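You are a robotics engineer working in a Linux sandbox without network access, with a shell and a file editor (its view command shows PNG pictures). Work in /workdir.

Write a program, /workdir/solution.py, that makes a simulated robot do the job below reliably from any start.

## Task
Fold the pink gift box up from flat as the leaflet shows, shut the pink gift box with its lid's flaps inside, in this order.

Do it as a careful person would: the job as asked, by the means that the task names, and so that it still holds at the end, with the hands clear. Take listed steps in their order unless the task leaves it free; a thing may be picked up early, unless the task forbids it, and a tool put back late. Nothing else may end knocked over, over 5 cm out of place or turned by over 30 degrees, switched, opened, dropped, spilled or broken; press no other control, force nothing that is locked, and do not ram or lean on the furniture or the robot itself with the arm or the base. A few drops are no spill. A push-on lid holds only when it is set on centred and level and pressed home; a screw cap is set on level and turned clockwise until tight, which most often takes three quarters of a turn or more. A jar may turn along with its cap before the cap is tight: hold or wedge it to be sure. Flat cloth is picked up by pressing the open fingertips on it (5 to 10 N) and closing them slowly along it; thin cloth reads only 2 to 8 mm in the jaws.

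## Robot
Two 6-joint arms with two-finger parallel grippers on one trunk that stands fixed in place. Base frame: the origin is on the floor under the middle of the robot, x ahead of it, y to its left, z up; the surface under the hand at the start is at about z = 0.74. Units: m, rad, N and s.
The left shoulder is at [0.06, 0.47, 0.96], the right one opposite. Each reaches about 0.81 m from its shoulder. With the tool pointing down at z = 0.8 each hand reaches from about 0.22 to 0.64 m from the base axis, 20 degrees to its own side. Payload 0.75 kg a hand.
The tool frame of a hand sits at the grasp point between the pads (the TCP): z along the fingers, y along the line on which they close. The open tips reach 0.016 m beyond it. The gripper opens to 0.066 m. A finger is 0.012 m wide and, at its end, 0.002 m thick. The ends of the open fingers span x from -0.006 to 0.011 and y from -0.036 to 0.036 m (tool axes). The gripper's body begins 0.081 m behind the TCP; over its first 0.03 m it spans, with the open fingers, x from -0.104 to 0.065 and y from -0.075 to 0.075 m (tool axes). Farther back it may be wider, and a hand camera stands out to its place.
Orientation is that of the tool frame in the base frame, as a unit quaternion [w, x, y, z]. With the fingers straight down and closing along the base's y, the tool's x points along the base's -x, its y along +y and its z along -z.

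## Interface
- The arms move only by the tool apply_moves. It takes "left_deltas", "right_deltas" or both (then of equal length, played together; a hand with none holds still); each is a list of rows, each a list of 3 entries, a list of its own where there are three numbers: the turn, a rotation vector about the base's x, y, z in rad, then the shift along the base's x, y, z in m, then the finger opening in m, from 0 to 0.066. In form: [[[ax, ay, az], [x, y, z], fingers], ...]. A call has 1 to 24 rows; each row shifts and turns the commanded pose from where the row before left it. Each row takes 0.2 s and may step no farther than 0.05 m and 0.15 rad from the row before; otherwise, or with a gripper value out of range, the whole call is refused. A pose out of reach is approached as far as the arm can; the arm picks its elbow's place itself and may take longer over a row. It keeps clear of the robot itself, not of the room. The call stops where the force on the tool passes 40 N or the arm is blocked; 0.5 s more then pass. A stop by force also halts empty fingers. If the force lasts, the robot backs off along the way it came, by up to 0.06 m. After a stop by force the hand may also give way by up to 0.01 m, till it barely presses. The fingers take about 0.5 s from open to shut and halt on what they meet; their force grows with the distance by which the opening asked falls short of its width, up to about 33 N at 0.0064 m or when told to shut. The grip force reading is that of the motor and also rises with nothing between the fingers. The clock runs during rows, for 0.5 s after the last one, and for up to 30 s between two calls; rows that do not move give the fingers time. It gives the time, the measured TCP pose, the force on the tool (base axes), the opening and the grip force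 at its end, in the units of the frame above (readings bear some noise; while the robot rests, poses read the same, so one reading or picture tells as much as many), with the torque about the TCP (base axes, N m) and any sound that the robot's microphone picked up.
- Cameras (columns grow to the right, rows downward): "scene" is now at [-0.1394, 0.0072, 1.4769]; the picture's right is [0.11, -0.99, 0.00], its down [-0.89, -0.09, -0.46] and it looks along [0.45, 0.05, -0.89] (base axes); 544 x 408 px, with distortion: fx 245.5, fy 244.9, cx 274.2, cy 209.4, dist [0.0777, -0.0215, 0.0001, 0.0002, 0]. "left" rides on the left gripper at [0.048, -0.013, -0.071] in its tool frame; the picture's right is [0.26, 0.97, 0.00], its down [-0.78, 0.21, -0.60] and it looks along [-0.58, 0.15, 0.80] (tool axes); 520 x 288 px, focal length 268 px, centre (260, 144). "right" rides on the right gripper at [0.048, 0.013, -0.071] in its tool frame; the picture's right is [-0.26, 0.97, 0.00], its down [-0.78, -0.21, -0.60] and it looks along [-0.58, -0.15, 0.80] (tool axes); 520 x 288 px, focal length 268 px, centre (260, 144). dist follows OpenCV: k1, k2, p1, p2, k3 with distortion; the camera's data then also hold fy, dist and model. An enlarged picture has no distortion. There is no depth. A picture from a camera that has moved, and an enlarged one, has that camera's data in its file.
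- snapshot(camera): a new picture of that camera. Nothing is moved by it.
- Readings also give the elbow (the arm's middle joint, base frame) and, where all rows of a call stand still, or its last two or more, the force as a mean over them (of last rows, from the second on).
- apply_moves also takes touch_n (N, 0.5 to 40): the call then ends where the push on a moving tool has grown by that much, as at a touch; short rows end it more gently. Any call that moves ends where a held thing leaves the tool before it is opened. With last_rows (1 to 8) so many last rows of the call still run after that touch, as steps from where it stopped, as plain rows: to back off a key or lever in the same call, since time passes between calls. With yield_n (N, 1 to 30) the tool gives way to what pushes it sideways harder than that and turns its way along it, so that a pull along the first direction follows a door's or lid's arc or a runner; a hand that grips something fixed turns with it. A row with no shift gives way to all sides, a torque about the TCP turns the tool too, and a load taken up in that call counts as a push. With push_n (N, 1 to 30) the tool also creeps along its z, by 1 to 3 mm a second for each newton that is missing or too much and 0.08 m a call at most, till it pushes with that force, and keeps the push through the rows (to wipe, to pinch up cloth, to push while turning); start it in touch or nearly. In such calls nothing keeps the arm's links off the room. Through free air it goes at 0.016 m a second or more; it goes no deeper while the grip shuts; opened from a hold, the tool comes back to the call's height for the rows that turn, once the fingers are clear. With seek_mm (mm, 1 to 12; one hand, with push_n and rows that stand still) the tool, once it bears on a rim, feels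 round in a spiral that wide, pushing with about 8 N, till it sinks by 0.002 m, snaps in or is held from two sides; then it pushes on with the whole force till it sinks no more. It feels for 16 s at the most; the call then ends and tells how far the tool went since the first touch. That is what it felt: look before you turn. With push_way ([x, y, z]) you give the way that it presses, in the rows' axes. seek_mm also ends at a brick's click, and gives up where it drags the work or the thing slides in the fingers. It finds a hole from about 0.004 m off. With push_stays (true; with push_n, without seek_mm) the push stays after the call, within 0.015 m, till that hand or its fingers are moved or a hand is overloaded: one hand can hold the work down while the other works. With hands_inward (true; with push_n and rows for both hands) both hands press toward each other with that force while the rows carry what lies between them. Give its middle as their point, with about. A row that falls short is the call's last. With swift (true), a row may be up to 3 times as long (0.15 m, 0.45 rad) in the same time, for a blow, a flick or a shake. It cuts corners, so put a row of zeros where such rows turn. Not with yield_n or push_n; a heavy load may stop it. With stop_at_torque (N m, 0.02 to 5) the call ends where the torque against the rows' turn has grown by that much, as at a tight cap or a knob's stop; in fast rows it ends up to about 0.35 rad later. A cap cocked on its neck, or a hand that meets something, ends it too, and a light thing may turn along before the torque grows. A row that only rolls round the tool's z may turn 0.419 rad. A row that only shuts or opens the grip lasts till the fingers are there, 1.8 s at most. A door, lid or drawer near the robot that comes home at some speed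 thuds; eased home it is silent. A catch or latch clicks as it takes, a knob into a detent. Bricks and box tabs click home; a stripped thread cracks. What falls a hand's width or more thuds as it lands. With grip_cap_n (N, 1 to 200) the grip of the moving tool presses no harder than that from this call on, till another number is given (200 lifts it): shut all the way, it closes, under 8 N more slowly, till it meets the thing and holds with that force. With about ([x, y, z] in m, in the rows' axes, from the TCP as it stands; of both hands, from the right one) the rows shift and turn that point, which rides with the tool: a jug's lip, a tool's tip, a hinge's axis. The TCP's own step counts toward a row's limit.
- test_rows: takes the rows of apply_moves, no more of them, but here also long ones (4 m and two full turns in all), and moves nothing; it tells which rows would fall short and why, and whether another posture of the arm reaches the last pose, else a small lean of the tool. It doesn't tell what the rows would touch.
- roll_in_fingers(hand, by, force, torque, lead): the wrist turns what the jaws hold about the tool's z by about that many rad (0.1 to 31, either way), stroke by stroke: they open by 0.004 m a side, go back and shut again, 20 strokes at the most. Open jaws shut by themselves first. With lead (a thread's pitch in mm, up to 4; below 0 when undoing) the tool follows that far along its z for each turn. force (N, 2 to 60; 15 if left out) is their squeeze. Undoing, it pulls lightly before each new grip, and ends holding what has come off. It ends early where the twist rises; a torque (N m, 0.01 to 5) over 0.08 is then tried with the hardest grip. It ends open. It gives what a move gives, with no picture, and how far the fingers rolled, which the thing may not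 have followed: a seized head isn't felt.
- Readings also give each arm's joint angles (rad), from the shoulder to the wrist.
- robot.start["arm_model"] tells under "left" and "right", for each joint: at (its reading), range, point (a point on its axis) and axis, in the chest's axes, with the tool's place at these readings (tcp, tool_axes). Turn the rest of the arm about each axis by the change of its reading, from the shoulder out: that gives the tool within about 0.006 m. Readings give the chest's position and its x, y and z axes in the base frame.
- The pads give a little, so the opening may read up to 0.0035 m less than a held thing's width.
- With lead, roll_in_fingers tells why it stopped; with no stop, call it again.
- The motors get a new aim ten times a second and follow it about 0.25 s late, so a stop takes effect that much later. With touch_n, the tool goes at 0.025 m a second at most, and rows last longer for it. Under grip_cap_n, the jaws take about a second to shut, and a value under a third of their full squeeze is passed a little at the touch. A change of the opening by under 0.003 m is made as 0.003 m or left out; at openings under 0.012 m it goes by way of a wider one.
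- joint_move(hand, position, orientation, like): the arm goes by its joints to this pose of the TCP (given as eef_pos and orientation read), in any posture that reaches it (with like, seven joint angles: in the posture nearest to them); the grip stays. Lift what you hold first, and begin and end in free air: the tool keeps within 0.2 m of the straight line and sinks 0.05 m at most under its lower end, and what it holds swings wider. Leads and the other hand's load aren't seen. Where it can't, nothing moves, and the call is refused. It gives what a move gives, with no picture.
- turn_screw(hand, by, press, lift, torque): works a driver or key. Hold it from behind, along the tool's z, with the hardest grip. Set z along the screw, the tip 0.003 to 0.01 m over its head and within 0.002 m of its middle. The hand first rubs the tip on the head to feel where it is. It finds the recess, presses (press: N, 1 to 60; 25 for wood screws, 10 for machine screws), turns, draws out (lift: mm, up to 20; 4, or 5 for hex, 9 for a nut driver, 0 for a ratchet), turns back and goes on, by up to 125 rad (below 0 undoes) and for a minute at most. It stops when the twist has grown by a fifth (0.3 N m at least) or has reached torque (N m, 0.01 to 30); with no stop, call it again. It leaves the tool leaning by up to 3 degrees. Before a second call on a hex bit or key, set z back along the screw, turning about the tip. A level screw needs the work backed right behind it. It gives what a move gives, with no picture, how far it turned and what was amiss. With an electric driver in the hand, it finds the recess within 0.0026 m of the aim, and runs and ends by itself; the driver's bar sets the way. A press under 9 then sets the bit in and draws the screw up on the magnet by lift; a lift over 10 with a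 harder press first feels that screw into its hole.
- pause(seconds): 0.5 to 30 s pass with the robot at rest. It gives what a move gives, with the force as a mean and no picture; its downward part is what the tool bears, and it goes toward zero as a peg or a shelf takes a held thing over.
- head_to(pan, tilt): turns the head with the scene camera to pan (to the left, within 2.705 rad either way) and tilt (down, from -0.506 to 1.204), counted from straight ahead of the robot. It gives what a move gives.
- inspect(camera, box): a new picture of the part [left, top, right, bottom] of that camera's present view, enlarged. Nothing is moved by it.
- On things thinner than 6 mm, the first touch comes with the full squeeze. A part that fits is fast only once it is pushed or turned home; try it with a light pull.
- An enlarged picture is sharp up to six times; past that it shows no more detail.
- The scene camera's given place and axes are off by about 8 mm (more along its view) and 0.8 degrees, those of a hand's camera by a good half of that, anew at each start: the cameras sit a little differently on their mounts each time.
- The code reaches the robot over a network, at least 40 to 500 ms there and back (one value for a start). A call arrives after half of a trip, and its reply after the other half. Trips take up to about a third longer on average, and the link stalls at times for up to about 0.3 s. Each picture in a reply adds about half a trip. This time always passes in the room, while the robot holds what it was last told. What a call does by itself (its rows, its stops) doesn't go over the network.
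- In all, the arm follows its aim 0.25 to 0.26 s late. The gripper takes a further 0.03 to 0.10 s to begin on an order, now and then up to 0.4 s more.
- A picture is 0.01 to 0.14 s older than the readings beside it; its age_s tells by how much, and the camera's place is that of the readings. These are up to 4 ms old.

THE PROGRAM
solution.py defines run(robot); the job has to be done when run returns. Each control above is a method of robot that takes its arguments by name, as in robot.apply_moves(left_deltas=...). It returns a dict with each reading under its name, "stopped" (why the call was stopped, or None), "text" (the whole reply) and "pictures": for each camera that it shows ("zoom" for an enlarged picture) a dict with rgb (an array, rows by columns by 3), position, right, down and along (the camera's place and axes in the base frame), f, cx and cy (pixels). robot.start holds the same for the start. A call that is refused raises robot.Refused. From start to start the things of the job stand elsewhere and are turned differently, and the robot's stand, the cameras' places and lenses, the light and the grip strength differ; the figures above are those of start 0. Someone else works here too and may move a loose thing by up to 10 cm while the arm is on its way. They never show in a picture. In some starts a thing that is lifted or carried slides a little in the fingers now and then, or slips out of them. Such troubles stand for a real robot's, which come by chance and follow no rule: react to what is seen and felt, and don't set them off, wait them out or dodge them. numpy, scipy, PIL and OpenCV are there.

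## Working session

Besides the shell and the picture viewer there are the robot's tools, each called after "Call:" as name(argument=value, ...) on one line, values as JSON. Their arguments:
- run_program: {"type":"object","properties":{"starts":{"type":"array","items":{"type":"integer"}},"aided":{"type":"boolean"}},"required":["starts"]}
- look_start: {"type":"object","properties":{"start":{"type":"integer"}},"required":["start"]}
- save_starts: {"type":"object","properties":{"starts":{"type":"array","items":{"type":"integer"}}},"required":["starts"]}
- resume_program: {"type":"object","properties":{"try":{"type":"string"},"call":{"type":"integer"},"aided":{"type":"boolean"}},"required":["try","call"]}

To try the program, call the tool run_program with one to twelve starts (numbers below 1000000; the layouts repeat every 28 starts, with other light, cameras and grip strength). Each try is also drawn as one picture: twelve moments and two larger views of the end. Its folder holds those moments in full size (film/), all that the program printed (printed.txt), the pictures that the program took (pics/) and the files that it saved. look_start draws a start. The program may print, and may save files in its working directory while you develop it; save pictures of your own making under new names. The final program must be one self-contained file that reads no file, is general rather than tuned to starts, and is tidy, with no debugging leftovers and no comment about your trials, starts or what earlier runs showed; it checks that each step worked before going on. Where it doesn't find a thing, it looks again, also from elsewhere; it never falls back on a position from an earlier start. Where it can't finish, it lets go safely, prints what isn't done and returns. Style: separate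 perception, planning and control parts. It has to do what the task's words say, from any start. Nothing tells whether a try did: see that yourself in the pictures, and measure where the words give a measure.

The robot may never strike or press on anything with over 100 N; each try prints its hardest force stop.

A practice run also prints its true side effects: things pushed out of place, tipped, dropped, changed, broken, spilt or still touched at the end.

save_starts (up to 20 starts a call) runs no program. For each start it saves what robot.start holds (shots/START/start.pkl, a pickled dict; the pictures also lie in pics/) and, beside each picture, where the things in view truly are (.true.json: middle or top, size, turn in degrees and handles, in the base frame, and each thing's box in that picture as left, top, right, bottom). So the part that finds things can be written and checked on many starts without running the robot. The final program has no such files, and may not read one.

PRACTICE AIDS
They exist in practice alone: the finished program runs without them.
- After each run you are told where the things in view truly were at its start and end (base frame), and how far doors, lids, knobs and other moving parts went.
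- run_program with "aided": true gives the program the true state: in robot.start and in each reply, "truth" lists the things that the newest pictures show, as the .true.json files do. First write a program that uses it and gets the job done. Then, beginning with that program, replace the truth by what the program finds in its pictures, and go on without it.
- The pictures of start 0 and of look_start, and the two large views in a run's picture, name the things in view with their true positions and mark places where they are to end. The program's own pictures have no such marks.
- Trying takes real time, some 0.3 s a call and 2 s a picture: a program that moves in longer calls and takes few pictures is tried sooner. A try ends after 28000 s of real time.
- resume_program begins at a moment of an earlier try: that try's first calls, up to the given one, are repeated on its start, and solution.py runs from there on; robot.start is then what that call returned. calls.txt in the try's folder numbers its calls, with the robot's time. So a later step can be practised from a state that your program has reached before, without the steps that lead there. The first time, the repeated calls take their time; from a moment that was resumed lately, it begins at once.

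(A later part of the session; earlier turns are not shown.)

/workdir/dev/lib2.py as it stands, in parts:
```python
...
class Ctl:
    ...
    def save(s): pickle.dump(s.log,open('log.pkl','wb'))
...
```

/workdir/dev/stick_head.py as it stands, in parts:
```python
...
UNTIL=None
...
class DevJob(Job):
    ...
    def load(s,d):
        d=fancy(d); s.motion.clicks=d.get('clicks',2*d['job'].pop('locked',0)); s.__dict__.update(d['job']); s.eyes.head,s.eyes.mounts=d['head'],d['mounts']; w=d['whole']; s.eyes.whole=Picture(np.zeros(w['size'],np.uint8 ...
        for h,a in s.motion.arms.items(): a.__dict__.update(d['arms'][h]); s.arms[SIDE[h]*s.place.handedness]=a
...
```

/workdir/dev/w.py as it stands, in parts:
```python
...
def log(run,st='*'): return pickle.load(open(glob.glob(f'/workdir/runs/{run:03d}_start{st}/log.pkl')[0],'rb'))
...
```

```bash
cd /workdir && python3 - <<'E'
from PIL import Image
ims=[Image.open(f'runs/118_start147/pics/{n}.png').convert('RGB') for n in ('062_zoom','067_zoom','080_zoom','085_zoom')]
W=640
ims=[i.resize((W,int(i.height*W/i.width))) for i in ims]
H=max(i.height for i in ims)
m=Image.new('RGB',(2*W,2*H))
for k,i in enumerate(ims): m.paste(i,((k%2)*W,(k//2)*H))
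m.save('/tmp/m.png')
E
sed -n 1,197p src/e_job.py
```

```text
# ======================================================================== handling the box

class Bench:
    """What is known of the box, and the looks and moves that all steps are made of.

    Poses and forces are given in the box's axes, hands as LID or FRONT.
    """

    def __init__(self, robot):
        self.eyes, self.motion = Eyes(robot), Motion(robot)
        self.arms = {LID: self.motion.arms[LEFT], FRONT: self.motion.arms[RIGHT]}
        self.place, self.folds, self.last_read = Frame((400, 0, TABLE_Z)), FLAT, FLAT
        self.doubtful, self.edge = [], None

    # ---- looking

    def find_blank(self):
        for pan, aside in ((0, 330), (0, 420), (20, 420), (-20, 420)):
            self.motion.swing({arm: Pose(np.array([370, SIDE[hand] * aside, TABLE_Z + 200]), DOWN, OPEN)
                               for hand, arm in self.motion.arms.items()})
            self.eyes.turn_head(pan)
            try:
                rough = find_blank(self.eyes.scene(np.array([440, 600 * sin(pan), TABLE_Z]), 480))
            except Mishap:
                continue
            if rough.share > 0.45:
                return rough.place
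        raise Mishap('the flat box is not in sight')

    def calibrate(self):
        """Find the blank, and learn from views of it where the hands and cameras truly are."""
        self.place = self.find_blank()
        before = fit_blank(self.eyes.box(self.place, FLAT), self.place, (12, 8, 5, 3, 3))
        shots = {hand: [] for hand in HANDS}
        for hand, arm in self.motion.arms.items():
            aside = arm.aim
            for pose in calibration_poses(hand):
                self.motion.swing({arm: pose})
                shots[hand].append((self.eyes.hand(arm), arm.motors))
            self.motion.swing({arm: aside})
        scene = self.eyes.box(self.place, FLAT)
        if sighting([scene], [before.place], FLAT).share < 0.8 * before.share:
            raise Mishap('the box has been moved')
        true = calibrate(scene, shots, self.place)
        if true.share < 0.6:
            raise Mishap('the views of the box do not agree')
        scene.camera = scene.camera @ true.head
        self.edge = table_edge(scene, true.place.origin[2])
        self.place, self.eyes.head, self.eyes.mounts = true.place, true.head, true.mounts
        for hand, arm in self.motion.arms.items():
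            arm.set_offsets(true.offsets[hand])
            self.arms[SIDE[hand] * self.place.handedness] = arm

    def track(self):
        """Follow the box with the head's camera; gives the view in which it was found."""
        view = self.eyes.box(self.place, self.folds)
        seen = locate(view, self.place, self.folds)
        if seen.share < 0.5:
            other, other_view = self.look_round()
            if other.share > seen.share + 0.05:
                seen, view = other, other_view
        if seen.share < 0.25:
            raise Mishap('the box is not in sight')
        self.place = seen.place
        return view

    def look_round(self):
        """Seek the box farther off, in the shape that it should have and in the one that it last had."""
        wide, options = self.eyes.box(self.place, self.folds, margin=190), []
        for folds in (self.folds, self.last_read):
            rough = locate(wide, self.place, folds, anywhere=True).place
            view = self.eyes.box(rough, folds)
            options += [(locate(view, rough, folds, anywhere), view) for anywhere in (False, True)]
        return max(options, key=lambda option: option[0].share)

    def make_sure_of_place(self):
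        before = self.place
        self.track()
        if max(length(self.place(EY * y) - before(EY * y)) for y in (-100, 200)) > 20:
            raise Mishap('the box has moved')

    def read_creases(self, hands):
        """Read the creases, whether they have gone where they should or have stayed where they were."""
        views = [self.track()] + [self.eyes.hand(self.arms[hand]) for hand in hands]
        seen = max((read_creases(views, locate(views[0], self.place, folds).place, folds, self.doubtful)
                    for folds in (self.folds, self.last_read)), key=lambda seen: seen.matched * (1 - 0.4 / seen.share))
        if seen.share < 0.35:
            raise Mishap('the box does not look as it should')
        self.place, self.folds, self.last_read = seen.place, seen.folds, seen.folds

    def survey(self, pan=None):
        """With both hands clear and their cameras on the box, read its place and its creases."""
        shape = Shape(self.folds)
        names = self.doubtful or ['base']
        focus = shape.points[np.isin([panel.name for panel in PANELS], names)[MARK_PANEL]].mean(0)[1]
        if pan is not None:
            self.eyes.turn_head(pan)
            focus += 4 * pan
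        self.stand_back(focus, *self.arms)
        self.read_creases(self.arms)
        self.doubtful = []

    def lookout(self, hand, focus):
        """A pose beside the box from which the hand's camera sees it round this Y."""
        side = SIDE[self.arms[hand].hand]
        y = side * np.clip(side * self.place(EY * focus)[1] + 220, 160, 360)
        pose = Pose(np.array([380, y, self.place.origin[2] + max(self.ceiling(), 150)]), lean(-90 * side, 10), OPEN)
        return pose.carried(self.place.inverse())

    @property
    def slope(self):
        """The lid's angle to the table: 0 lying open, 180 shut."""
        return self.folds['back wall'] + self.folds['lid']

    def assume(self, changes):
        self.folds = {**self.folds, **changes}

    def expect(self, changes):
        """Note what these creases should now be at, and that they have to be read again."""
        self.assume(changes)
        self.doubtful = [name for name in self.folds if name in changes or name in self.doubtful]

    # ---- moving

    def ceiling(self):
        return Shape(self.folds).points[:, 2].max() + 28

    def aim(self, hand):
        return self.arms[hand].aim.carried(self.place.inverse())

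    def pose(self, hand):
        return self.arms[hand].pose.carried(self.place.inverse())

    def choose(self, hand, options, plan):
        return first_in_reach(self.arms[hand], self.place, options, plan)

    def together(self, paths, **options):
        self.motion.follow({self.arms[hand]: [pose.carried(self.place) for pose in path]
                            for hand, path in paths.items()}, **options)

    def go(self, hand, *poses, **options):
        self.together({hand: poses or [self.aim(hand)]}, **options)

    def push(self, hand, force):
        """From the next move on, the hand bears on what it touches with this force."""
        self.arms[hand].push = self.place.axes @ force

    def pushes(self, hand):
        return self.arms[hand].push @ self.place.axes

    def travel(self, goals):
        """Through free air, above the box, to a pose for each hand."""
        ceiling = self.ceiling()

        def clear(pose):
            return pose.raised(max(ceiling - pose.tip[2], 0))

        low = {hand: [clear(self.aim(hand))] for hand in goals if self.aim(hand).tip[2] < ceiling - 8}
        if low:
            self.together(low, free=True)
        self.motion.swing({self.arms[hand]: clear(pose).carried(self.place) for hand, pose in goals.items()})

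    def come(self, hand, pose, above=12):
        """To a pose from above, after a last look at where the box is."""
        self.travel({hand: pose.raised(above + 38)})
        self.make_sure_of_place()
        self.sink(hand, pose, above)

    def sink(self, hand, pose, above):
        """Down to a pose, once the hand has settled over it."""
        for _ in range(3):
            self.go(hand, pose.raised(above), free=True, dwell=1)
            if length((self.pose(hand).tip - pose.tip)[:2]) < 6:
                break
        self.go(hand, pose, step=8)

    def pressing_pose(self, hand, x, y, flank=None, motions=()):
        def plan(axes):
            pose = resting_on(np.array([x, y, CARD]), axes)
            return [pose.raised(70), pose] + [pose.carried(motion) for motion in motions]

        return plan(self.choose(hand, leans(-90 * hand, 25, flank), plan))[1]

    def hold_down(self, hand, pose, force=13):
        self.come(hand, pose, above=15)
        self.push(hand, -UP * force)
        self.go(hand)
        if length(self.pose(hand).tip - pose.tip) > 16:
            raise Mishap('the fingers slid off the card')

    def ease_off(self, *hands):
        for hand in hands:
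            self.push(hand, ZERO)
        self.together({hand: [self.pose(hand).raised(18), self.pose(hand).raised(65)] for hand in hands}, free=True)
```

View /tmp/m.png

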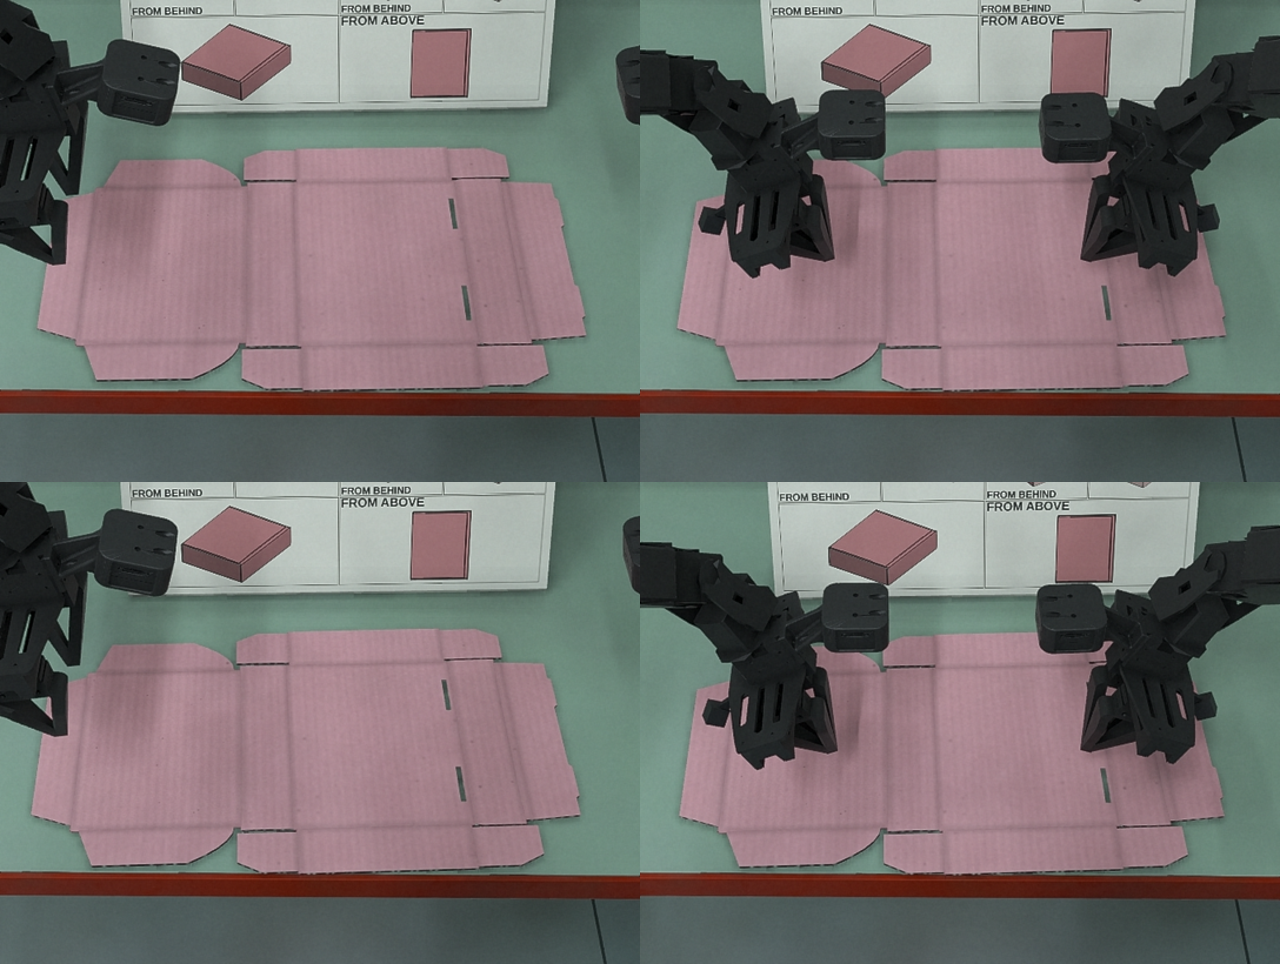

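```bash
cd /workdir && cat src/d_control.py; sed -n 208,350p src/e_job.py
```

```text
# ======================================================================== control

PLAY = np.array([0.17, 0.86, 0.40, 0, 0, 0])  # by which friction holds each joint back
USUAL_SAG = np.array([0, 0.8, 0.6, 0, 0, 0])
STIFFNESS = np.array([1050, 5240, 4010, 1050, 1750, 350])  # N mm per degree
EMPTY = 0.7  # jaws that read less hold nothing


class Arm:
    """Turns true joint angles into the robot's rows, making up for the joints' offsets, sag and friction."""

    def __init__(self, hand, reply):
        self.hand, self.offsets, self.sag, self.opening = hand, np.zeros(6), np.zeros(6), OPEN
        self.push, self.firm, self.holding = ZERO, False, False
        self.read(reply)
        self.start_from_rest()
        self.give_up_aim()

    def read(self, reply):
        w, *xyz = reply[self.hand + '_orientation']
        tool = Frame(np.array(reply[self.hand + '_eef_pos']) * 1000, Rotation.from_quat([*xyz, w]).as_matrix())
        self.readings = list(reply[self.hand + '_joint angles'])
        joints = np.degrees(self.readings)[[0, 1, 3, 4, 5, 6]]
        self.motors = joints_for(self.hand, tool, joints * np.where([1, 0, 0, 1, 0, 1], -SIDE[self.hand], 1))
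        self.width = reply[self.hand + '_gripper_width'] * 1000

    def start_from_rest(self):
        """The robot now takes about the measured pose for the commanded one, so the arm has ceased to push."""
        self.command, self.way, self.pushing, self.anchored = self.motors, np.zeros(6), None, False

    def fall_short(self):
        """The robot has not taken up the last rows: go on from where the arm stands."""
        self.command, self.anchored = self.motors - self.sag + PLAY * self.way, False

    def give_up_aim(self):
        self.goal = self.motors + self.offsets

    def set_offsets(self, offsets):
        self.goal, self.offsets = self.goal + offsets - self.offsets, offsets

    def pose_at(self, joints):
        tool = tool_frame(self.hand, joints)
        return Pose(tool(TIP), tool.axes, self.opening)

    @property
    def aim(self):
        return self.pose_at(self.goal)

    @property
    def pose(self):
        return self.pose_at(self.motors + self.offsets)

    def learn_sag(self):
        """Near a straight wrist the two rolls can't be told apart, so the forearm's is given little of it."""
        self.sag = self.motors - self.command + PLAY * self.way
        excess = self.sag[3] - np.clip(self.sag[3], -0.6, 0.6)
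        self.sag += excess * np.array([0, 0, 0, -1, 0, cos(self.motors[4])])

    def rows_to(self, goal):
        """Over how many rows a step has to be spread, so that neither the joints nor the push change abruptly."""
        before = ZERO if self.pushing is None else self.pushing
        return max(np.abs(goal - self.goal).max() / 11, length(self.push - before) / 4.5)

    def row(self, goal, opening):
        """The turn, shift and opening that lead on to these joint angles, pushing with self.push."""
        frames = arm_frames(self.hand, goal)
        torques = [np.cross(frames[-1](TIP) - frame.origin, self.push) @ frame.axes @ axis
                   for frame, (axis, _) in zip(frames, JOINTS)]
        wanted = goal - self.offsets - self.sag + torques / STIFFNESS
        gap = wanted - self.command + (self.sag if self.pushing is None else PLAY * self.way)
        self.way = np.where(np.abs(gap) > 0.07, np.sign(gap), self.way) * (not self.firm)
        before, self.command = tool_frame(self.hand, self.command), wanted + PLAY * self.way
        after = tool_frame(self.hand, self.command)
        self.goal, self.opening, self.pushing = goal, float(np.clip(opening, 0, OPEN)), self.push
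        return to_vector(after.axes @ before.axes.T), after.origin - before.origin, self.opening


def rows_between(start, end, step, swing):
    return max(1, int(np.ceil(max(length(end.tip - start.tip) / step,
                                  length(to_vector(end.axes @ start.axes.T)) / swing) - 1e-6)))


def part_way(start, end, share):
    return Pose(start.tip + (end.tip - start.tip) * share,
                from_vector(to_vector(end.axes @ start.axes.T) * share) @ start.axes, end.opening)


def reach_for(hand, pose, near=None):
    """The joint angles for a pose, or for one a little nearer where the arm can't stretch so far."""
    inward = (SHOULDER[hand] - pose.tip) * [1, 1, 0]
    for short in range(13):
        joints = joints_for(hand, pose.shifted(inward / length(inward) * short).tool, near)
        if np.all(joints > LOWEST) and np.all(joints < HIGHEST):
            return joints
    raise Mishap('a pose is out of reach')


class Motion:
    """Moves the arms through poses given in the robot's base frame."""

    def __init__(self, robot):
        self.robot, self.clicks = robot, 0
        self.arms = {hand: Arm(hand, robot.start) for hand in HANDS}

    def follow(self, paths, step=35, swing=6.3, lag=0, **options):
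        """Straight lines through each arm's poses, in step with each other; the jaws follow so many rows late."""
        count = max(map(len, paths.values()))
        paths = {arm: [arm.aim, *path] + [path[-1]] * (count - len(path)) for arm, path in paths.items()}
        tracks = {arm: [(arm.goal, arm.opening)] for arm in paths}
        for k in range(count):
            rows = max(rows_between(path[k], path[k + 1], step, swing) for path in paths.values())
            for arm, path in paths.items():
                for row in range(1, rows + 1):
                    pose = part_way(path[k], path[k + 1], row / rows)
                    tracks[arm].append((reach_for(arm.hand, pose, tracks[arm][-1][0]), pose.opening))
        self.play({arm: [(track[min(k, len(track) - 1)][0], track[max(k - lag, 0)][1])
                         for k in range(1, len(track) + lag)] for arm, track in tracks.items()}, **options)

    def swing(self, goals):
        """By the joints to a pose for each arm, with the fingertips never lower than on the straight way."""
        for arm in goals:
            if not arm.anchored:
                self.anchor(arm)
        ends = {arm: reach_for(arm.hand, pose) for arm, pose in goals.items()}
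        rows = max(max(int(np.abs(ends[arm] - arm.goal).max() / 7), rows_between(arm.aim, pose, 35, 6.3))
                   for arm, pose in goals.items())
        tracks = {arm: [] for arm in goals}
        for arm, goal in goals.items():
            for share in np.linspace(0, 1, rows + 1)[1:]:
                joints = arm.goal + (ends[arm] - arm.goal) * share
                pose = arm.pose_at(joints)
                dip = max(part_way(arm.aim, goal, share).tip[2] - pose.tip[2], 0)
                tracks[arm].append((joints_for(arm.hand, pose.raised(dip).tool, joints), goal.opening))
        self.play(tracks, dwell=1, free=True)

    def anchor(self, arm):
        """Rows only change the commanded pose; a short move by the joints makes it known again."""
        tool = Frame(UP * 8) @ tool_frame(arm.hand, arm.motors)
        *xyz, w = Rotation.from_matrix(tool.axes).as_quat().tolist()
        with suppress(self.robot.Refused):
            reply = self.robot.joint_move(hand=arm.hand, position=(tool.origin / 1000).tolist(),
                                          orientation=[w, *xyz], like=arm.readings)
            arm.command, arm.anchored = joints_for(arm.hand, tool, arm.motors), True
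            arm.sag, arm.way = USUAL_SAG, np.zeros(6)
            self.take_in(reply)

    def play(self, tracks, dwell=0, free=False):
        """Send tracks of joint angles and openings, then dwell for some rows. free: they end in free air."""
        count, stops = max(map(len, tracks.values())), 0
        pending = [{arm: track[min(k, count - 1)] for arm, track in tracks.items()} for k in range(count + dwell)]
        while pending:
            resting = {arm: (arm.goal, arm.opening) for arm in self.arms.values()
                       if not np.array_equal(arm.push, arm.pushing)}
            done, stopped = self.send([{**resting, **step} for step in pending[:18]])
            pending, stops = pending[done:], stops + bool(stopped)
            if stopped:
                for arm in tracks:
                    arm.give_up_aim()
            if any(arm.holding and arm.width < EMPTY for arm in self.arms.values()):
                raise Mishap('the card slipped out of the fingers')
            if stopped and ('left the tool' not in stopped or stops > 6):
                raise Mishap('a move was ' + stopped.split(' (the readings')[0])
        if free:
            for arm in tracks:
                arm.learn_sag()

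    def send(self, steps):
        """Send steps as rows; gives how many of them were done, and why the robot stopped, if it did."""
        rows, owners = {arm.hand + '_deltas': [] for arm in steps[0]}, []
        for k, step in enumerate(steps):
            least = max(arm.rows_to(goal) for arm, (goal, _) in step.items())
            moves = {arm.hand + '_deltas': arm.row(*target) for arm, target in step.items()}
            parts = 1 + int(max(max(length(spin) / 8.4, length(shift) / 49, least)
                                for spin, shift, _ in moves.values()))
            owners += [k] * parts
            for name, (spin, shift, opening) in moves.items():
                row = [np.radians(spin / parts).tolist(), (shift / parts / 1000).tolist(), opening / 1000]
                rows[name] += [row] * parts
        for first in range(0, len(owners), 24):
            try:
                reply = self.robot.apply_moves(**{name: part[first:first + 24] for name, part in rows.items()})
            except self.robot.Refused as refusal:
                for arm in steps[0]:
                    arm.fall_short()
                return 0, f'refused ({refusal})'
            self.take_in(reply)
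            if reply['stopped']:
                row = re.search(r'stopped in row (\d+)', reply['text'])
                return owners[min(first + (int(row.group(1)) if row else 1), len(owners)) - 1], reply['stopped']
        return len(steps), None

    def take_in(self, reply):
        """A stop halts both arms, whichever of them brought it about."""
        self.clicks += reply['text'].count('click')
        for arm in self.arms.values():
            arm.read(reply)
            if reply['stopped']:
                arm.start_from_rest()
            elif re.search(arm.hand + ' hand.*short by 0.0*[1-9]', reply['text']):
                arm.fall_short()
    def stand_back(self, focus, *hands, within=25):
        goals = {hand: self.lookout(hand, focus) for hand in hands}
        goals = {hand: pose for hand, pose in goals.items() if length(pose.tip - self.aim(hand).tip) > within}
        if goals:
            self.travel(goals)

    def dip_beside(self, hand, pose):
        """Lower a finger past a panel's edge. If the table is in its way, that begins nearer than it seemed to."""
        self.come(hand, pose.raised(24), above=0)
        try:
            self.go(hand, pose, step=4)
            if self.pose(hand).lowest > pose.lowest + 12:
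                raise Mishap('the finger did not get past the edge of the card')
        except Mishap:
            if pose.lowest < 0:
                self.edge -= 8
            raise

    def shut_on_card(self, hand, *poses):
        self.go(hand, *poses, dwell=3)
        if not EMPTY < self.arms[hand].width < 12:
            raise Mishap('the fingers missed the card')
        self.arms[hand].holding = True

    def let_go(self, hand, opening=36, back=30):
        """Open the jaws, draw the hand so far back along its fingers, and lift it."""
        self.arms[hand].holding = False
        pose = self.aim(hand).opened(opening)
        self.go(hand, pose, dwell=2)
        self.push(hand, ZERO)
        pose = pose.shifted(-pose.axes[:, 2] * back)
        self.go(hand, pose, pose.raised(55 - back), free=True)

    def grip_from_above(self, hand, crease, angle):
        """Take a panel that stands about upright; closing the jaws straightens it."""
        grip = crease.grip(90)
        aside = crease.out * 0.7 * crease.width * cos(angle)
        self.come(hand, grip.opened(50).shifted(aside), above=crease.width - 8)
        self.shut_on_card(hand, grip.opened(25).shifted(aside / 2), grip)

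    def retreat(self):
        """Let go of everything and draw both hands back along their fingers."""
        for hand, arm in self.arms.items():
            arm.holding = arm.firm = False
            self.push(hand, ZERO)
        for hand, arm in self.arms.items():
            pose = self.pose(hand).opened(max(arm.opening, 30 * (arm.width > EMPTY)))
            if pose.tip[2] < self.ceiling():
                with suppress(Mishap):
                    self.go(hand, pose, dwell=2)
                    self.go(hand, pose.shifted(-pose.axes[:, 2] * 50), step=20, free=True)

    # ---- bringing the box to where a step is done

    def place_at(self, station):
        side, x = self.place.handedness, self.edge + station.inward + np.clip(310 - self.edge, 0, station.leeway)
        return Frame((x, side * station.y, self.place.origin[2]), np.diag([1, side, 1]))

    def is_at(self, station, slack=1.0):
        off = self.place_at(station).inverse() @ self.place
        inward = max(abs(off(EY * y)[0]) for y in (0, station.spot))
        return max(inward / 4, abs(off.origin[1]) / 12, abs(off.yaw) / 2.5) < slack

    def bring(self, station, slack=1.5):
        for _ in range(3):
            if self.is_at(station, slack):
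                return
            if self.folds['near side'] > 55:
                self.carry(station)
            else:
                self.drag(station)
            self.track()
        if not self.is_at(station, 2 * slack):
            raise Mishap('the box could not be brought into place')

    def steer(self, hands, station, lift, **options):
        """Move the hands, and the box with them, until the camera sees it at the station."""
        goal = self.place_at(station)
        for _ in range(4):
            motion = self.place.inverse() @ goal
            self.together({hand: [self.aim(hand).raised(lift), self.aim(hand).carried(motion).raised(lift),
                                  self.aim(hand).carried(motion)] for hand in hands}, swing=4, dwell=1, **options)
            self.place = goal
            self.track()
            if self.is_at(station):
                break

    def drag(self, station):
        """Slide the flat card under the fingertips of both hands."""
        poses, motion = {}, self.place.inverse() @ self.place_at(station)
        for hand, y in ((LID, 170), (FRONT, -50)):
            x = np.clip(self.edge + 50 - self.place(EY * y)[0], -40, 60)
            poses[hand] = self.pressing_pose(hand, x, y, motions=[motion])
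        self.travel({hand: pose.raised(50) for hand, pose in poses.items()})
        self.make_sure_of_place()
        self.together({hand: [pose.raised(15)] for hand, pose in poses.items()}, free=True, dwell=1)
        self.together({hand: [pose] for hand, pose in poses.items()}, step=6)
        for hand in poses:
            self.push(hand, -UP * 10)
        self.steer(poses, station, 0, step=12)
        self.together({hand: [self.pose(hand)] for hand in poses}, step=12)
        self.ease_off(*poses)

    def carry(self, station):
        """Take the box by a side wall, clear of a raised lid, and set it down at the station."""
        goal = self.place_at(station)
        y, motion = -35 if self.slope > 15 else 20, self.place.inverse() @ goal
        hand = LID if y > 0 and (self.place(EY * y)[1] + goal(EY * y)[1]) * goal.handedness > 0 else FRONT
        options = [option for flank, which in FLANKS.items() if self.folds[which + ' side'] > 55
                   for option in side_holds(flank, y, hand)]
        crease = self.choose(hand, options, lambda option: [
            option.grip(90).raised(55), option.grip(90), option.grip(90).carried(motion),
            option.grip(90).carried(motion).raised(55)])
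        self.stand_back(-hand * 100, -hand, within=80)
        self.grip_from_above(hand, crease, self.folds[crease.name])
        self.steer([hand], station, 3, step=20, free=True)
        self.let_go(hand)
        self.stand_back(0, hand)


# ======================================================================== the steps of the job

class Station(namedtuple('Station', 'inward y leeway spot', defaults=(45, 0))):
    """A place for the box, square to the table, with its middle so far in from the edge and at this y.

    leeway: by how much it may stand farther in, where the edge is close to the robot.
    spot: the Y on the box at which a panel has to jut out over the edge.
    """


class Pair(namedtuple('Pair', 'crease middle apart at_edge inside')):
    """A near and a far panel, and the two places for the box at which they are folded."""

    def spot(self, flank):
        """The near panel is folded by the hand at the front, the far one by that at the lid's end."""
        return self.crease(flank, self.middle + flank * self.apart, flank)


SIDES = Pair(side_crease, 0, 50, Station(100, 5, leeway=17), Station(70, 55))
WINGS = Pair(wing_crease, 203, 27, Station(88, -195, leeway=17, spot=176), Station(66, -160))
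FLAP_STATION = Station(31, -90, leeway=0, spot=LID_END + FLAP)
FRONT_STATION, BACK_STATION, LID_STATION = Station(98, -42), Station(62, 78), Station(98, -15)
```

```bash
cd /workdir && cat dev/wrap.py | head -90; cat dev/tr.py
```

```text
# ---------------- dev wrapper
import pickle, base64, time, traceback, zlib
np.set_printoptions(precision=1,suppress=True,linewidth=200)
AB=lambda n:''.join(w[0] for w in n.split()).upper() if ' ' in n else n
class Stop(BaseException): pass
class Spy:
    def __init__(s,robot,n): s.robot,s.n,s.log,s.start,s.Refused,s.t,s.job=robot,n,[],robot.start,robot.Refused,0,None; s.truth={}; s.fresh={}; s.out=open('out.txt','w'); s.task=''
    def say(s,*a): print(s.n,*a,file=s.out,flush=True)
    def __getattr__(s,name):
        def call(**k):
            r=getattr(s.robot,name)(**k); s.n+=1; s.t=r.get('t',s.t); e=dict(n=s.n,name=name,task=s.task,r={a:b for a,b in r.items() if a not in('pictures','text')})
            if name in('snapshot','inspect'):
                s.fresh={x['name'][13:].strip():x for x in r.get('truth') or [] if x['name'].startswith('pink gift box')}; s.truth.update(s.fresh)
                p=dict(next(iter(r['pictures'].values()))); p['rgb']=cv2.imencode('.jpg',p['rgb'][...,::-1],[cv2.IMWRITE_JPEG_QUALITY,96,cv2.IMWRITE_JPEG_SAMPLING_FACTOR,cv2.IMWRITE_JPEG_SAMPLING_FACTOR_444])[1]; e['pic']=p; e['cam']=k['camera']; e['true']=s.state()
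                if s.job: e['belief']=(s.job.place.origin,s.job.place.axes,dict(s.job.folds),list(s.job.doubtful))
            else:
                e['r'].pop('truth',None)
                for l in r['text'].split('\n'):
                    if any(w in l for w in ('reach','sound','heard','click','stopp','short','block','thud')) and 'left the tool' not in l: s.say('!!',l.replace('out of reach, approached as far as the arm can','').replace('(the readings are from after the stop); the commanded pose is now the measured one','')[:130])
            s.log.append(e); return r
        return call
    def state(s):
        t=s.truth
        if '' not in t or 'left side' not in t or 'right side' not in t: return None
        piv=lambda n:np.array(t[n]['pivot'][:2])*1000; sw=piv('left side')[0]>piv('right side')[0]; f={}
        for n,x in t.items():
            if 'now' in x: f[n.replace('left','far' if sw else 'near').replace('right','near' if sw else 'far').replace('lid ','')]=x['now']
        d=(piv('right side')-piv('left side'))*(-1 if sw else 1)
        return (*(np.array(t['']['centre'][:2])*1000),heading(d),t[''].get('tilt',0)),f
def plain(o):
    if isinstance(o,Frame): return ('F',o.origin.tolist(),o.axes.tolist())
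    if isinstance(o,np.ndarray): return ('A',o.tolist())
    if isinstance(o,dict): return {k:plain(v) for k,v in o.items()}
    return o.item() if isinstance(o,np.generic) else o
def fancy(o):
    if isinstance(o,tuple) and o and o[0]=='F': return Frame(o[1],o[2])
    if isinstance(o,tuple) and o and o[0]=='A': return np.array(o[1])
    if isinstance(o,dict): return {k:fancy(v) for k,v in o.items()}
    return o
class DevJob(Job):
    depth=0
    def dump(s):
        w=s.eyes.whole
        return plain(dict(job={k:v for k,v in s.__dict__.items() if k not in('eyes','motion','arms','spy','watch')},arms={h:dict(a.__dict__) for h,a in s.motion.arms.items()},clicks=s.motion.clicks,head=s.eyes.head,mounts=s.eyes.mounts,whole=w and dict(size=w.rgb.shape,focal=w.focal,centre=w.centre,camera=w.camera),bias=getattr(s.spy,'bias',None) if 'bias' in s.spy.__dict__ else None))
    def load(s,d):
        d=fancy(d); s.motion.clicks=d.get('clicks',2*d['job'].pop('locked',0)); s.__dict__.update(d['job']); s.eyes.head,s.eyes.mounts=d['head'],d['mounts']; w=d['whole']; s.eyes.whole=Picture(np.zeros(w['size'],np.uint8),w['focal'],w['centre'],w['camera']); s.spy.bias=d['bias']
        for h,a in s.motion.arms.items(): a.__dict__.update(d['arms'][h]); s.arms[SIDE[h]*s.place.handedness]=a
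    def next_step(s):
        step=super().next_step(); spy=s.spy
        if spy.log: spy.log[-1]['check']=s.dump()
        pickle.dump(spy.log,open('log.pkl','wb'))
        spy.count=spy.__dict__.get('count',0)+1
        if step and UNTIL and (spy.count>int(UNTIL) if UNTIL.isdigit() else UNTIL in step[0]): raise Stop
        spy.task=step[0] if step else 'end'; spy.say('==',spy.task,'t=%.0f'%spy.t); return step
    def compare(s,tag,folds=True):
        st=s.spy.state()
        if st is None: return s.spy.say(tag,'%.0f %.0f %.1f'%(*s.place.origin[:2],s.place.yaw),{AB(k):round(v) for k,v in s.folds.items() if abs(v)>4} if folds else '')
        (x,y,yaw,tilt),f=st; true=Frame.level((x,y,740),yaw); mine=Frame.level((*s.place.origin[:2],740),s.place.yaw)
        if s.spy.__dict__.get('bias') is None: s.spy.bias=true@mine.inverse()
        e=true.inverse()@s.spy.bias@mine; bad=max(abs(e.origin[0]),abs(e.origin[1]),abs(e.yaw)*2.5)>2.5; last=s.spy.__dict__.setdefault('last',dict(FLAT))
        if folds or bad: s.spy.say(tag,'%.0f %.0f %.1f'%(x,y,yaw),'tilt %s'%tilt if tilt else '','ERR %.0f %.0f %.1f'%(*e.origin[:2],e.yaw) if bad else '',*[f'{AB(n)}={v:.0f}'+(f'(saw {s.folds[n]:.0f})' if abs(v-s.folds[n])>4 else '') for n,v in f.items() if folds and (abs(v-last[n])>2.5 or abs(v-s.folds[n])>4)])
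        if folds: last.update(f)
    def read_creases(s,hands):
        s.depth=1
        try: super().read_creases(hands)
        finally: s.depth=0; s.compare(' seen')
    def track(s):
        v=super().track()
        if not s.depth: s.compare(' track',False)
        return v
    def calibrate(s):
        super().calibrate(); s.spy.say('cal',*[a.offsets for a in s.motion.arms.values()],'edge %.0f'%s.edge,'%.0f %.0f'%tuple(s.place.origin[:2]))
    def retreat(s):
        import sys; s.spy.say('MISHAP',str(sys.exc_info()[1])[:90],'/'.join(f'{f.name}:{f.lineno}' for f in traceback.extract_tb(sys.exc_info()[2])[1:4])); s.peek(); super().retreat()
    def retreat0(s): Job.retreat(s)
    def peek(s,*a):
        s.eyes.box(s.place,s.folds); st=s.spy.state(); last=s.spy.__dict__.get('last',FLAT)
        if st and 'roll' in s.spy.task and st[1].get('inner wall',0)>80:
            p,q,r=np.cumsum([st[1][n] for n in('front wall','wall top','inner wall')]); a+=('off %.1f z %.2f tilt %s'%(-(43*cos(p)+6.8*cos(q)+43.9*cos(r)),1.5+43*sin(p)+6.8*sin(q)+43.9*sin(r),st[0][3]),); last=st[1]
        s.spy.say('  .',*a,*(['%.0f %.0f %.0f'%st[0][:3]]+[f'{AB(n)}={v:.0f}' for n,v in st[1].items() if abs(v-last[n])>2.5] if st else []),*[f"{'L' if h>0 else 'F'}{s.pose(h).tip.round()}e{(s.pose(h).tip-s.aim(h).tip).round()}w{s.arms[h].width:.0f}".replace('.','').replace('  ',' ') for h in s.arms if s.aim(h).tip[2]<125])
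    def together(s,paths,**k):
        super().together(paths,**k)
        if any(w in s.spy.task for w in WATCH) and not k.get('free'):
            import sys; f=sys._getframe(1)
            while f.f_code.co_name in('go','together'): f=f.f_back
            if f.f_code.co_name not in('come','steer','hold_down','let_go','retreat'): s.peek(f.f_code.co_name[:6])
def run(robot):
    STATE=min(STATES,key=lambda x:min(length(np.array(x[3])-p['position']) for p in robot.start['pictures'].values())) if STATES else None
"""tr RUN START FROM TO : true place at each picture"""
exec(open('/workdir/dev/w.py').read())
r,st,a,b=map(int,sys.argv[1:5]); last={}
for e in log(r,st):
    if a<=e['n']<=b:
        if e.get('true'):
            (x,y,yaw,t),f=e['true']; print(e['n'],e['cam'][0],'%.0f %.0f %.1f'%(x,y,yaw),t or '',*['%s=%.0f'%(AB(n),v) for n,v in f.items() if last and abs(v-last.get(n,0))>3],end=' | '); last=f
        elif len(sys.argv)>5 and 'left_eef_pos' in e['r']: print('\n',e['n'],*['%s%s w%.0f F%s'%(h[0],(np.array(e['r'][h+'_eef_pos'])*1000-[0,0,740]).round(),e['r'][h+'_gripper_width']*1000,np.round(e['r'][h+'_wrist_force'])) for h in HANDS if h[0] in sys.argv[5]],end=' ')
```

```bash
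cd /workdir && cp -r src /tmp/src_c4 && dev/mk until=1 && sed -i 's/^UNTIL=.*/UNTIL="2"/' solution.py && grep -n "^UNTIL" solution.py; sed -n 90,120p dev/wrap.py; grep -n "Mishap\|MISHAP" -r runs/*/out.txt 2>/dev/null | grep "drag" | cut -c1-200 | tail -20; grep -h "While" runs/098_*/printed.txt runs/107_*/printed.txt
```

```text
1826:UNTIL="2"
    STATE=min(STATES,key=lambda x:min(length(np.array(x[3])-p['position']) for p in robot.start['pictures'].values())) if STATES else None
    spy=Spy(robot,STATE[0] if STATE else 0)
    if STATE: spy.start=STATE[2]
    job=DevJob(spy); job.spy=spy; spy.job=job
    if STATE: job.load(STATE[1])
    try: spy.say("UNDONE", job.work())
    except Stop: pass
    except Exception: spy.say(traceback.format_exc())
    finally: spy.say('end t=%.0f'%spy.t); pickle.dump(spy.log,open('log.pkl','wb'))
While raising the lid's flap: a move was stopped in row 6 (left hand): the force on the tool passed its limit at 50 N.
While rolling the front wall in: a move was stopped in row 4 (right hand): the force on the tool passed its limit at 40 N.
While rolling the front wall in: the front wall does not close.
While rolling the front wall in: a move was stopped in row 4 (left hand): the force on the tool passed its limit at 40 N.
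While rolling the front wall in: the front wall does not close.
While shutting the lid: a pose is out of reach.
While rolling the front wall in: a move was stopped in row 3 (left hand): the force on the tool passed its limit at 40 N.
While rolling the front wall in: the front wall does not close.
While rolling the front wall in: a move was stopped in row 3 (left hand): the force on the tool passed its limit at 40 N.
While raising the sides: a move was stopped in row 10 (left hand): the force on the tool passed its limit at 40 N.
```

Call:
run_program(starts=[147,133], aided=true)

```text
start 147: the program ran to its end; ended at 172 s after 95 calls; force stops 0; side effects: none; picture: runs/119_start147/film.png
truly, at the start (base frame, m): pink gift box middle [0.457, -0.088, 0.741], turned 1.0 degrees; pink gift box left back ear middle [0.342, 0.007, 0.741], turned to 0.0 degrees (shut 90.0, open 0.0); pink gift box left lid wing middle [0.349, 0.104, 0.741], turned to 0.0 degrees (shut 90.0, open 0.0); pink gift box left front ear middle [0.346, -0.191, 0.741], turned to -0.0 degrees (shut 90.0, open 0.0); pink gift box inner wall middle [0.461, -0.235, 0.741], turned to 0.0 degrees (shut 90.0, open 0.0); pink gift box wall top middle [0.46, -0.211, 0.741], turned to -0.0 degrees (shut 90.0, open 0.0); pink gift box left side middle [0.344, -0.09, 0.741], turned to 0.0 degrees (shut 90.0, open 0.0); pink gift box front wall middle [0.459, -0.186, 0.741], turned to -0.0 degrees (shut 90.0, open 0.0); pink gift box back wall middle [0.454, 0.011, 0.741], turned to -0.0 degrees (shut 90.0, open 0.0); pink gift box lid middle [0.452, 0.104, 0.741], turned to -0.0 degrees (shut 90.0, open 0.0); pink gift box lid flap middle [0.45, 0.192, 0.741], turned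 to 0.0 degrees (shut 90.0, open 0.0); pink gift box right front ear middle [0.572, -0.185, 0.741], turned to -0.0 degrees (shut 90.0, open 0.0); pink gift box right lid wing middle [0.555, 0.109, 0.741], turned to 0.0 degrees (shut 90.0, open 0.0); pink gift box right back ear middle [0.567, 0.013, 0.741], turned to 0.0 degrees (shut 90.0, open 0.0); pink gift box right side middle [0.57, -0.085, 0.741], turned to 0.0 degrees (shut 90.0, open 0.0)
truly, at the end (base frame, m): pink gift box middle [0.432, -0.001, 0.741], turned 1.0 degrees; pink gift box left front ear middle [0.335, -0.102, 0.762], turned to -0.0 degrees (shut 90.0, open 0.0); pink gift box inner wall middle [0.434, -0.148, 0.742], turned to -0.0 degrees (shut 90.0, open 0.0); pink gift box lid flap middle [0.429, 0.279, 0.742], turned to 0.4 degrees (shut 90.0, open 0.0); pink gift box wall top middle [0.434, -0.124, 0.742], turned to -0.0 degrees (shut 90.0, open 0.0); pink gift box front wall middle [0.433, -0.099, 0.742], turned to 0.0 degrees (shut 90.0, open 0.0); pink gift box left lid wing middle [0.326, 0.192, 0.742], turned to -0.0 degrees (shut 90.0, open 0.0); pink gift box lid middle [0.43, 0.19, 0.742], turned to -0.0 degrees (shut 90.0, open 0.0); pink gift box left side middle [0.334, -0.002, 0.762], turned to 72.2 degrees (shut 90.0, open 0.0); pink gift box right front ear middle [0.545, -0.1, 0.749], turned to 0.1 degrees (shut 90.0, open 0.0); pink gift box left back ear middle [0.333, 0.096, 0.762], turned to 0.0 degrees (shut 90.0, open 0.0); pink gift box right lid wing middle [0.533, 0.195, 0.742], turned to 1.4 degrees (shut 90.0, open 0.0); pink gift box back wall middle [0.431, 0.097, 0.742], turned to 0.0 degrees (shut 90.0, open 0.0); pink gift box right side middle [0.544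, 0.001, 0.749], turned to 19.2 degrees (shut 90.0, open 0.0); pink gift box right back ear middle [0.542, 0.098, 0.749], turned to 1.1 degrees (shut 90.0, open 0.0); blue vent cap middle [0.495, 0.51, 0.748], turned -90.0 degrees
truly, parts that move: pink gift box left back ear turns from 90 (shut) to 0 (open) degrees: 0 at the start, 0 to 3.4 on the way, 0 at the end; pink gift box left lid wing turns from 90 (shut) to 0 (open) degrees: 0 at the start, -1.5 to 0.4 on the way, -0 at the end; pink gift box left front ear turns from 90 (shut) to 0 (open) degrees: -0 at the start, -0 to -0 on the way, -0 at the end; pink gift box inner wall turns from 90 (shut) to 0 (open) degrees: 0 at the start, 0 to 0 on the way, -0 at the end; pink gift box wall top turns from 90 (shut) to 0 (open) degrees: -0 at the start, -0 to -0 on the way, -0 at the end; pink gift box left side turns from 90 (shut) to 0 (open) degrees: 0 at the start, 0 to 133.4 on the way, 72.2 at the end; pink gift box front wall turns from 90 (shut) to 0 (open) degrees: -0 at the start, -0 to 0.1 on the way, 0 at the end; pink gift box back wall turns from 90 (shut) to 0 (open) degrees: -0 at the start, -0 to 4.8 on the way, 0 at the end

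start 133: the program ran to its end; ended at 198 s after 114 calls; force stops 0; side effects: none; picture: runs/119_start133/film.png
truly, at the start (base frame, m): pink gift box middle [0.459, -0.029, 0.741], turned 25.0 degrees; pink gift box left front ear middle [0.399, -0.168, 0.741], turned to -0.0 degrees (shut 90.0, open 0.0); pink gift box left side middle [0.357, -0.077, 0.741], turned to 0.0 degrees (shut 90.0, open 0.0); pink gift box front wall middle [0.501, -0.118, 0.741], turned to -0.0 degrees (shut 90.0, open 0.0); pink gift box wall top middle [0.511, -0.141, 0.741], turned to 0.0 degrees (shut 90.0, open 0.0); pink gift box inner wall middle [0.522, -0.163, 0.741], turned to 0.0 degrees (shut 90.0, open 0.0); pink gift box left lid wing middle [0.284, 0.103, 0.741], turned to 0.0 degrees (shut 90.0, open 0.0); pink gift box left back ear middle [0.316, 0.012, 0.741], turned to 0.0 degrees (shut 90.0, open 0.0); pink gift box lid middle [0.379, 0.144, 0.741], turned to 0.0 degrees (shut 90.0, open 0.0); pink gift box lid flap middle [0.341, 0.224, 0.741], turned to 0.0 degrees (shut 90.0, open 0.0); pink gift box back wall middle [0.418, 0.06, 0.741], turned to -0.0 degrees (shut 90.0, open 0.0); pink gift box right front ear middle [0.604, -0.072, 0.741], turned to -0.0 degrees (shut 90.0, open 0.0); pink gift box right side middle [0.562, 0.019, 0.741], turned to 0.0 degrees (shut 90.0, open 0.0); pink gift box right lid wing middle [0.471, 0.19, 0.741], turned to 0.0 degrees (shut 90.0, open 0.0); pink gift box right back ear middle [0.52, 0.107, 0.741], turned to 0.0 degrees (shut 90.0, open 0.0); leaflet middle [0.74, -0.006, 0.873], turned -88.0 degrees
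truly, at the end (base frame, m): pink gift box middle [0.433, 0.0, 0.742], turned 1.0 degrees; pink gift box left front ear middle [0.337, -0.103, 0.762], turned to -0.1 degrees (shut 90.0, open 0.0); pink gift box lid flap middle [0.427, 0.279, 0.742], turned to 0.8 degrees (shut 90.0, open 0.0); pink gift box inner wall middle [0.436, -0.148, 0.742], turned to -0.0 degrees (shut 90.0, open 0.0); pink gift box wall top middle [0.436, -0.124, 0.742], turned to -0.0 degrees (shut 90.0, open 0.0); pink gift box front wall middle [0.435, -0.099, 0.742], turned to 0.1 degrees (shut 90.0, open 0.0); pink gift box lid middle [0.429, 0.191, 0.742], turned to -0.0 degrees (shut 90.0, open 0.0); pink gift box left lid wing middle [0.326, 0.191, 0.742], turned to 0.0 degrees (shut 90.0, open 0.0); pink gift box left side middle [0.335, -0.003, 0.762], turned to 72.4 degrees (shut 90.0, open 0.0); pink gift box right lid wing middle [0.532, 0.196, 0.742], turned to 1.4 degrees (shut 90.0, open 0.0); pink gift box left back ear middle [0.333, 0.095, 0.762], turned to 0.1 degrees (shut 90.0, open 0.0); pink gift box right front ear middle [0.547, -0.098, 0.748], turned to 0.2 degrees (shut 90.0, open 0.0); pink gift box back wall middle [0.431, 0.098, 0.742], turned to -0.1 degrees (shut 90.0, open 0.0); pink gift box right side middle [0.545, 0.002, 0.749], turned to 18.8 degrees (shut 90.0, open 0.0); pink gift box right back ear middle [0.543, 0.1, 0.749], turned to 0.8 degrees (shut 90.0, open 0.0); blue vent cap middle [0.495, 0.56, 0.748], turned -90.0 degrees
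truly, parts that move: pink gift box left front ear turns from 90 (shut) to 0 (open) degrees: -0 at the start, -0.1 to 0.4 on the way, -0.1 at the end; pink gift box left side turns from 90 (shut) to 0 (open) degrees: 0 at the start, -0.9 to 133.5 on the way, 72.4 at the end; pink gift box front wall turns from 90 (shut) to 0 (open) degrees: -0 at the start, -0 to 0.3 on the way, 0.1 at the end; pink gift box wall top turns from 90 (shut) to 0 (open) degrees: 0 at the start, 0 to 0 on the way, -0 at the end; pink gift box inner wall turns from 90 (shut) to 0 (open) degrees: 0 at the start, 0 to 0 on the way, -0 at the end; pink gift box left lid wing turns from 90 (shut) to 0 (open) degrees: 0 at the start, -1.5 to 0.4 on the way, 0 at the end; pink gift box left back ear turns from 90 (shut) to 0 (open) degrees: 0 at the start, 0 to 3.6 on the way, 0.1 at the end; pink gift box lid turns from 90 (shut) to 0 (open) degrees: 0 at the start, -0.1 to 10.3 on the way, -0 at the end
```

```bash
cd /workdir && python3 dev/tr.py 119 147 52 64 lr; echo; python3 dev/tr.py 119 133 52 66 lr; echo; sed -n 50,66p runs/107_start133/calls.txt | tr '\n' ';'; python3 - <<'E'
import glob,pickle,numpy as np
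out=[]
for f in sorted(glob.glob('/workdir/runs/1[01]*_start*/log.pkl'))[-70:]:
    try: L=pickle.load(open(f,'rb'))
    except Exception: continue
    es=[e for e in L if e['task']=='raising the sides' and 'left_wrist_force' in e['r']][:6]
    if len(es)<6: continue
    out.append((f.split('/')[3],[round(max(np.linalg.norm(e['r'][h+'_wrist_force']) for e in es)) for h in('left','right')]))
print(); print(out)
E
```

```text
 52 l[415.  84.  72.] w0 F[-7.  6.  2.] r[ 416. -139.   66.] w0 F[-7. -5.  3.] 53 s 457 -88 1.6  | 
 54 l[417.  80.  37.] w0 F[ 0. -1.  3.] r[ 421. -139.   35.] w0 F[-9. -5.  4.] 
 55 l[417.  82.  23.] w0 F[0. 2. 5.] r[ 416. -137.   20.] w0 F[-7. -6. 11.] 
 56 l[383. 174.  24.] w0 F[ 8. -5. -2.] r[399. -59.  20.] w0 F[ -1. -10.  19.] 57 s 442 -15 2.5  | 
 58 l[368. 197.  24.] w0 F[ 6. -5. -2.] r[363. -29.  20.] w0 F[8. 4. 4.] 59 s 423 4 0.0  | 
 60 l[368. 197.  24.] w0 F[ 7. -4. -3.] r[363. -29.  20.] w0 F[8. 9. 0.] 
 61 l[371. 196.  92.] w0 F[-1. -0. -6.] r[364. -28.  86.] w0 F[ 0. -1. -6.] 62 s 422 3 0.0  | 
 63 l[440.  62.  68.] w0 F[-10.   8.   1.] r[364. -27.  89.] w0 F[ 1.  1. -6.] 64 s 422 3 0.0  | 

 52 l[372. 114.  72.] w0 F[ 2. -1.  4.] r[441. -94.  63.] w0 F[-9. -7.  2.] 53 s 459 -29 25.2  | 
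 54 l[372. 116.  34.] w0 F[ 1. -2.  3.] r[439. -93.  29.] w0 F[-2. -2.  4.] 
 55 l[371. 116.  22.] w0 F[-1.  2.  6.] r[443. -94.  17.] w0 F[-10.  -8.   8.] 
 56 l[392. 159.  21.] w0 F[-9. -0. 15.] r[390. -56.  17.] w0 F[8. 4. 2.] 57 s 447 -4 13.2  | 
 58 l[406. 171.  20.] w0 F[-12.   2.  17.] r[354. -31.  17.] w0 F[8. 3. 1.] 59 s 445 2 8.2  | 
 60 l[409. 175.  20.] w0 F[-11.   1.  16.] r[327. -16.  18.] w0 F[7. 5. 2.] 61 s 439 4 5.0  | 
 62 l[409. 176.  20.] w0 F[-8.  2. 15.] r[293.   1.  17.] w0 F[ 2.  4. -1.] 63 s 434 5 3.5  | 
 64 l[409. 176.  20.] w0 F[ 5. -3.  2.] r[294.  -2.  16.] w0 F[-0.  0. -0.] 
 65 l[411. 175.  87.] w0 F[-1.  0. -6.] r[299.   3.  85.] w0 F[-0.  0. -7.] 66 s 435 4 3.1  | 
50 97.8 s snapshot;51 98.2 s snapshot;52 102.9 s apply_moves;53 103.1 s inspect;54 104.5 s apply_moves;55 105.8 s apply_moves;56 108.5 s apply_moves;57 109.8 s apply_moves;58 111.1 s apply_moves;59 112.5 s apply_moves;60 113.8 s apply_moves;61 114.8 s joint_move;62 115.7 s joint_move;63 117.8 s apply_moves;64 118.0 s inspect;65 118.6 s snapshot;66 119.0 s snapshot;
[('117_start114', [21, 9]), ('117_start116', [10, 11]), ('117_start124', [27, 11]), ('117_start126', [14, 20]), ('117_start129', [20, 10]), ('117_start130', [9, 21]), ('117_start131', [14, 17]), ('117_start132', [11, 10]), ('119_start133', [21, 15]), ('119_start147', [9, 21])]
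```

```bash
cd /workdir && dev/mk final && cmp solution.py dev/final_candidate4.py && cmp solution.py runs/118_start136/solution.py && echo identical && grep -c "UNTIL\|truth\|pickle" solution.py
```

```text
identical
0
```

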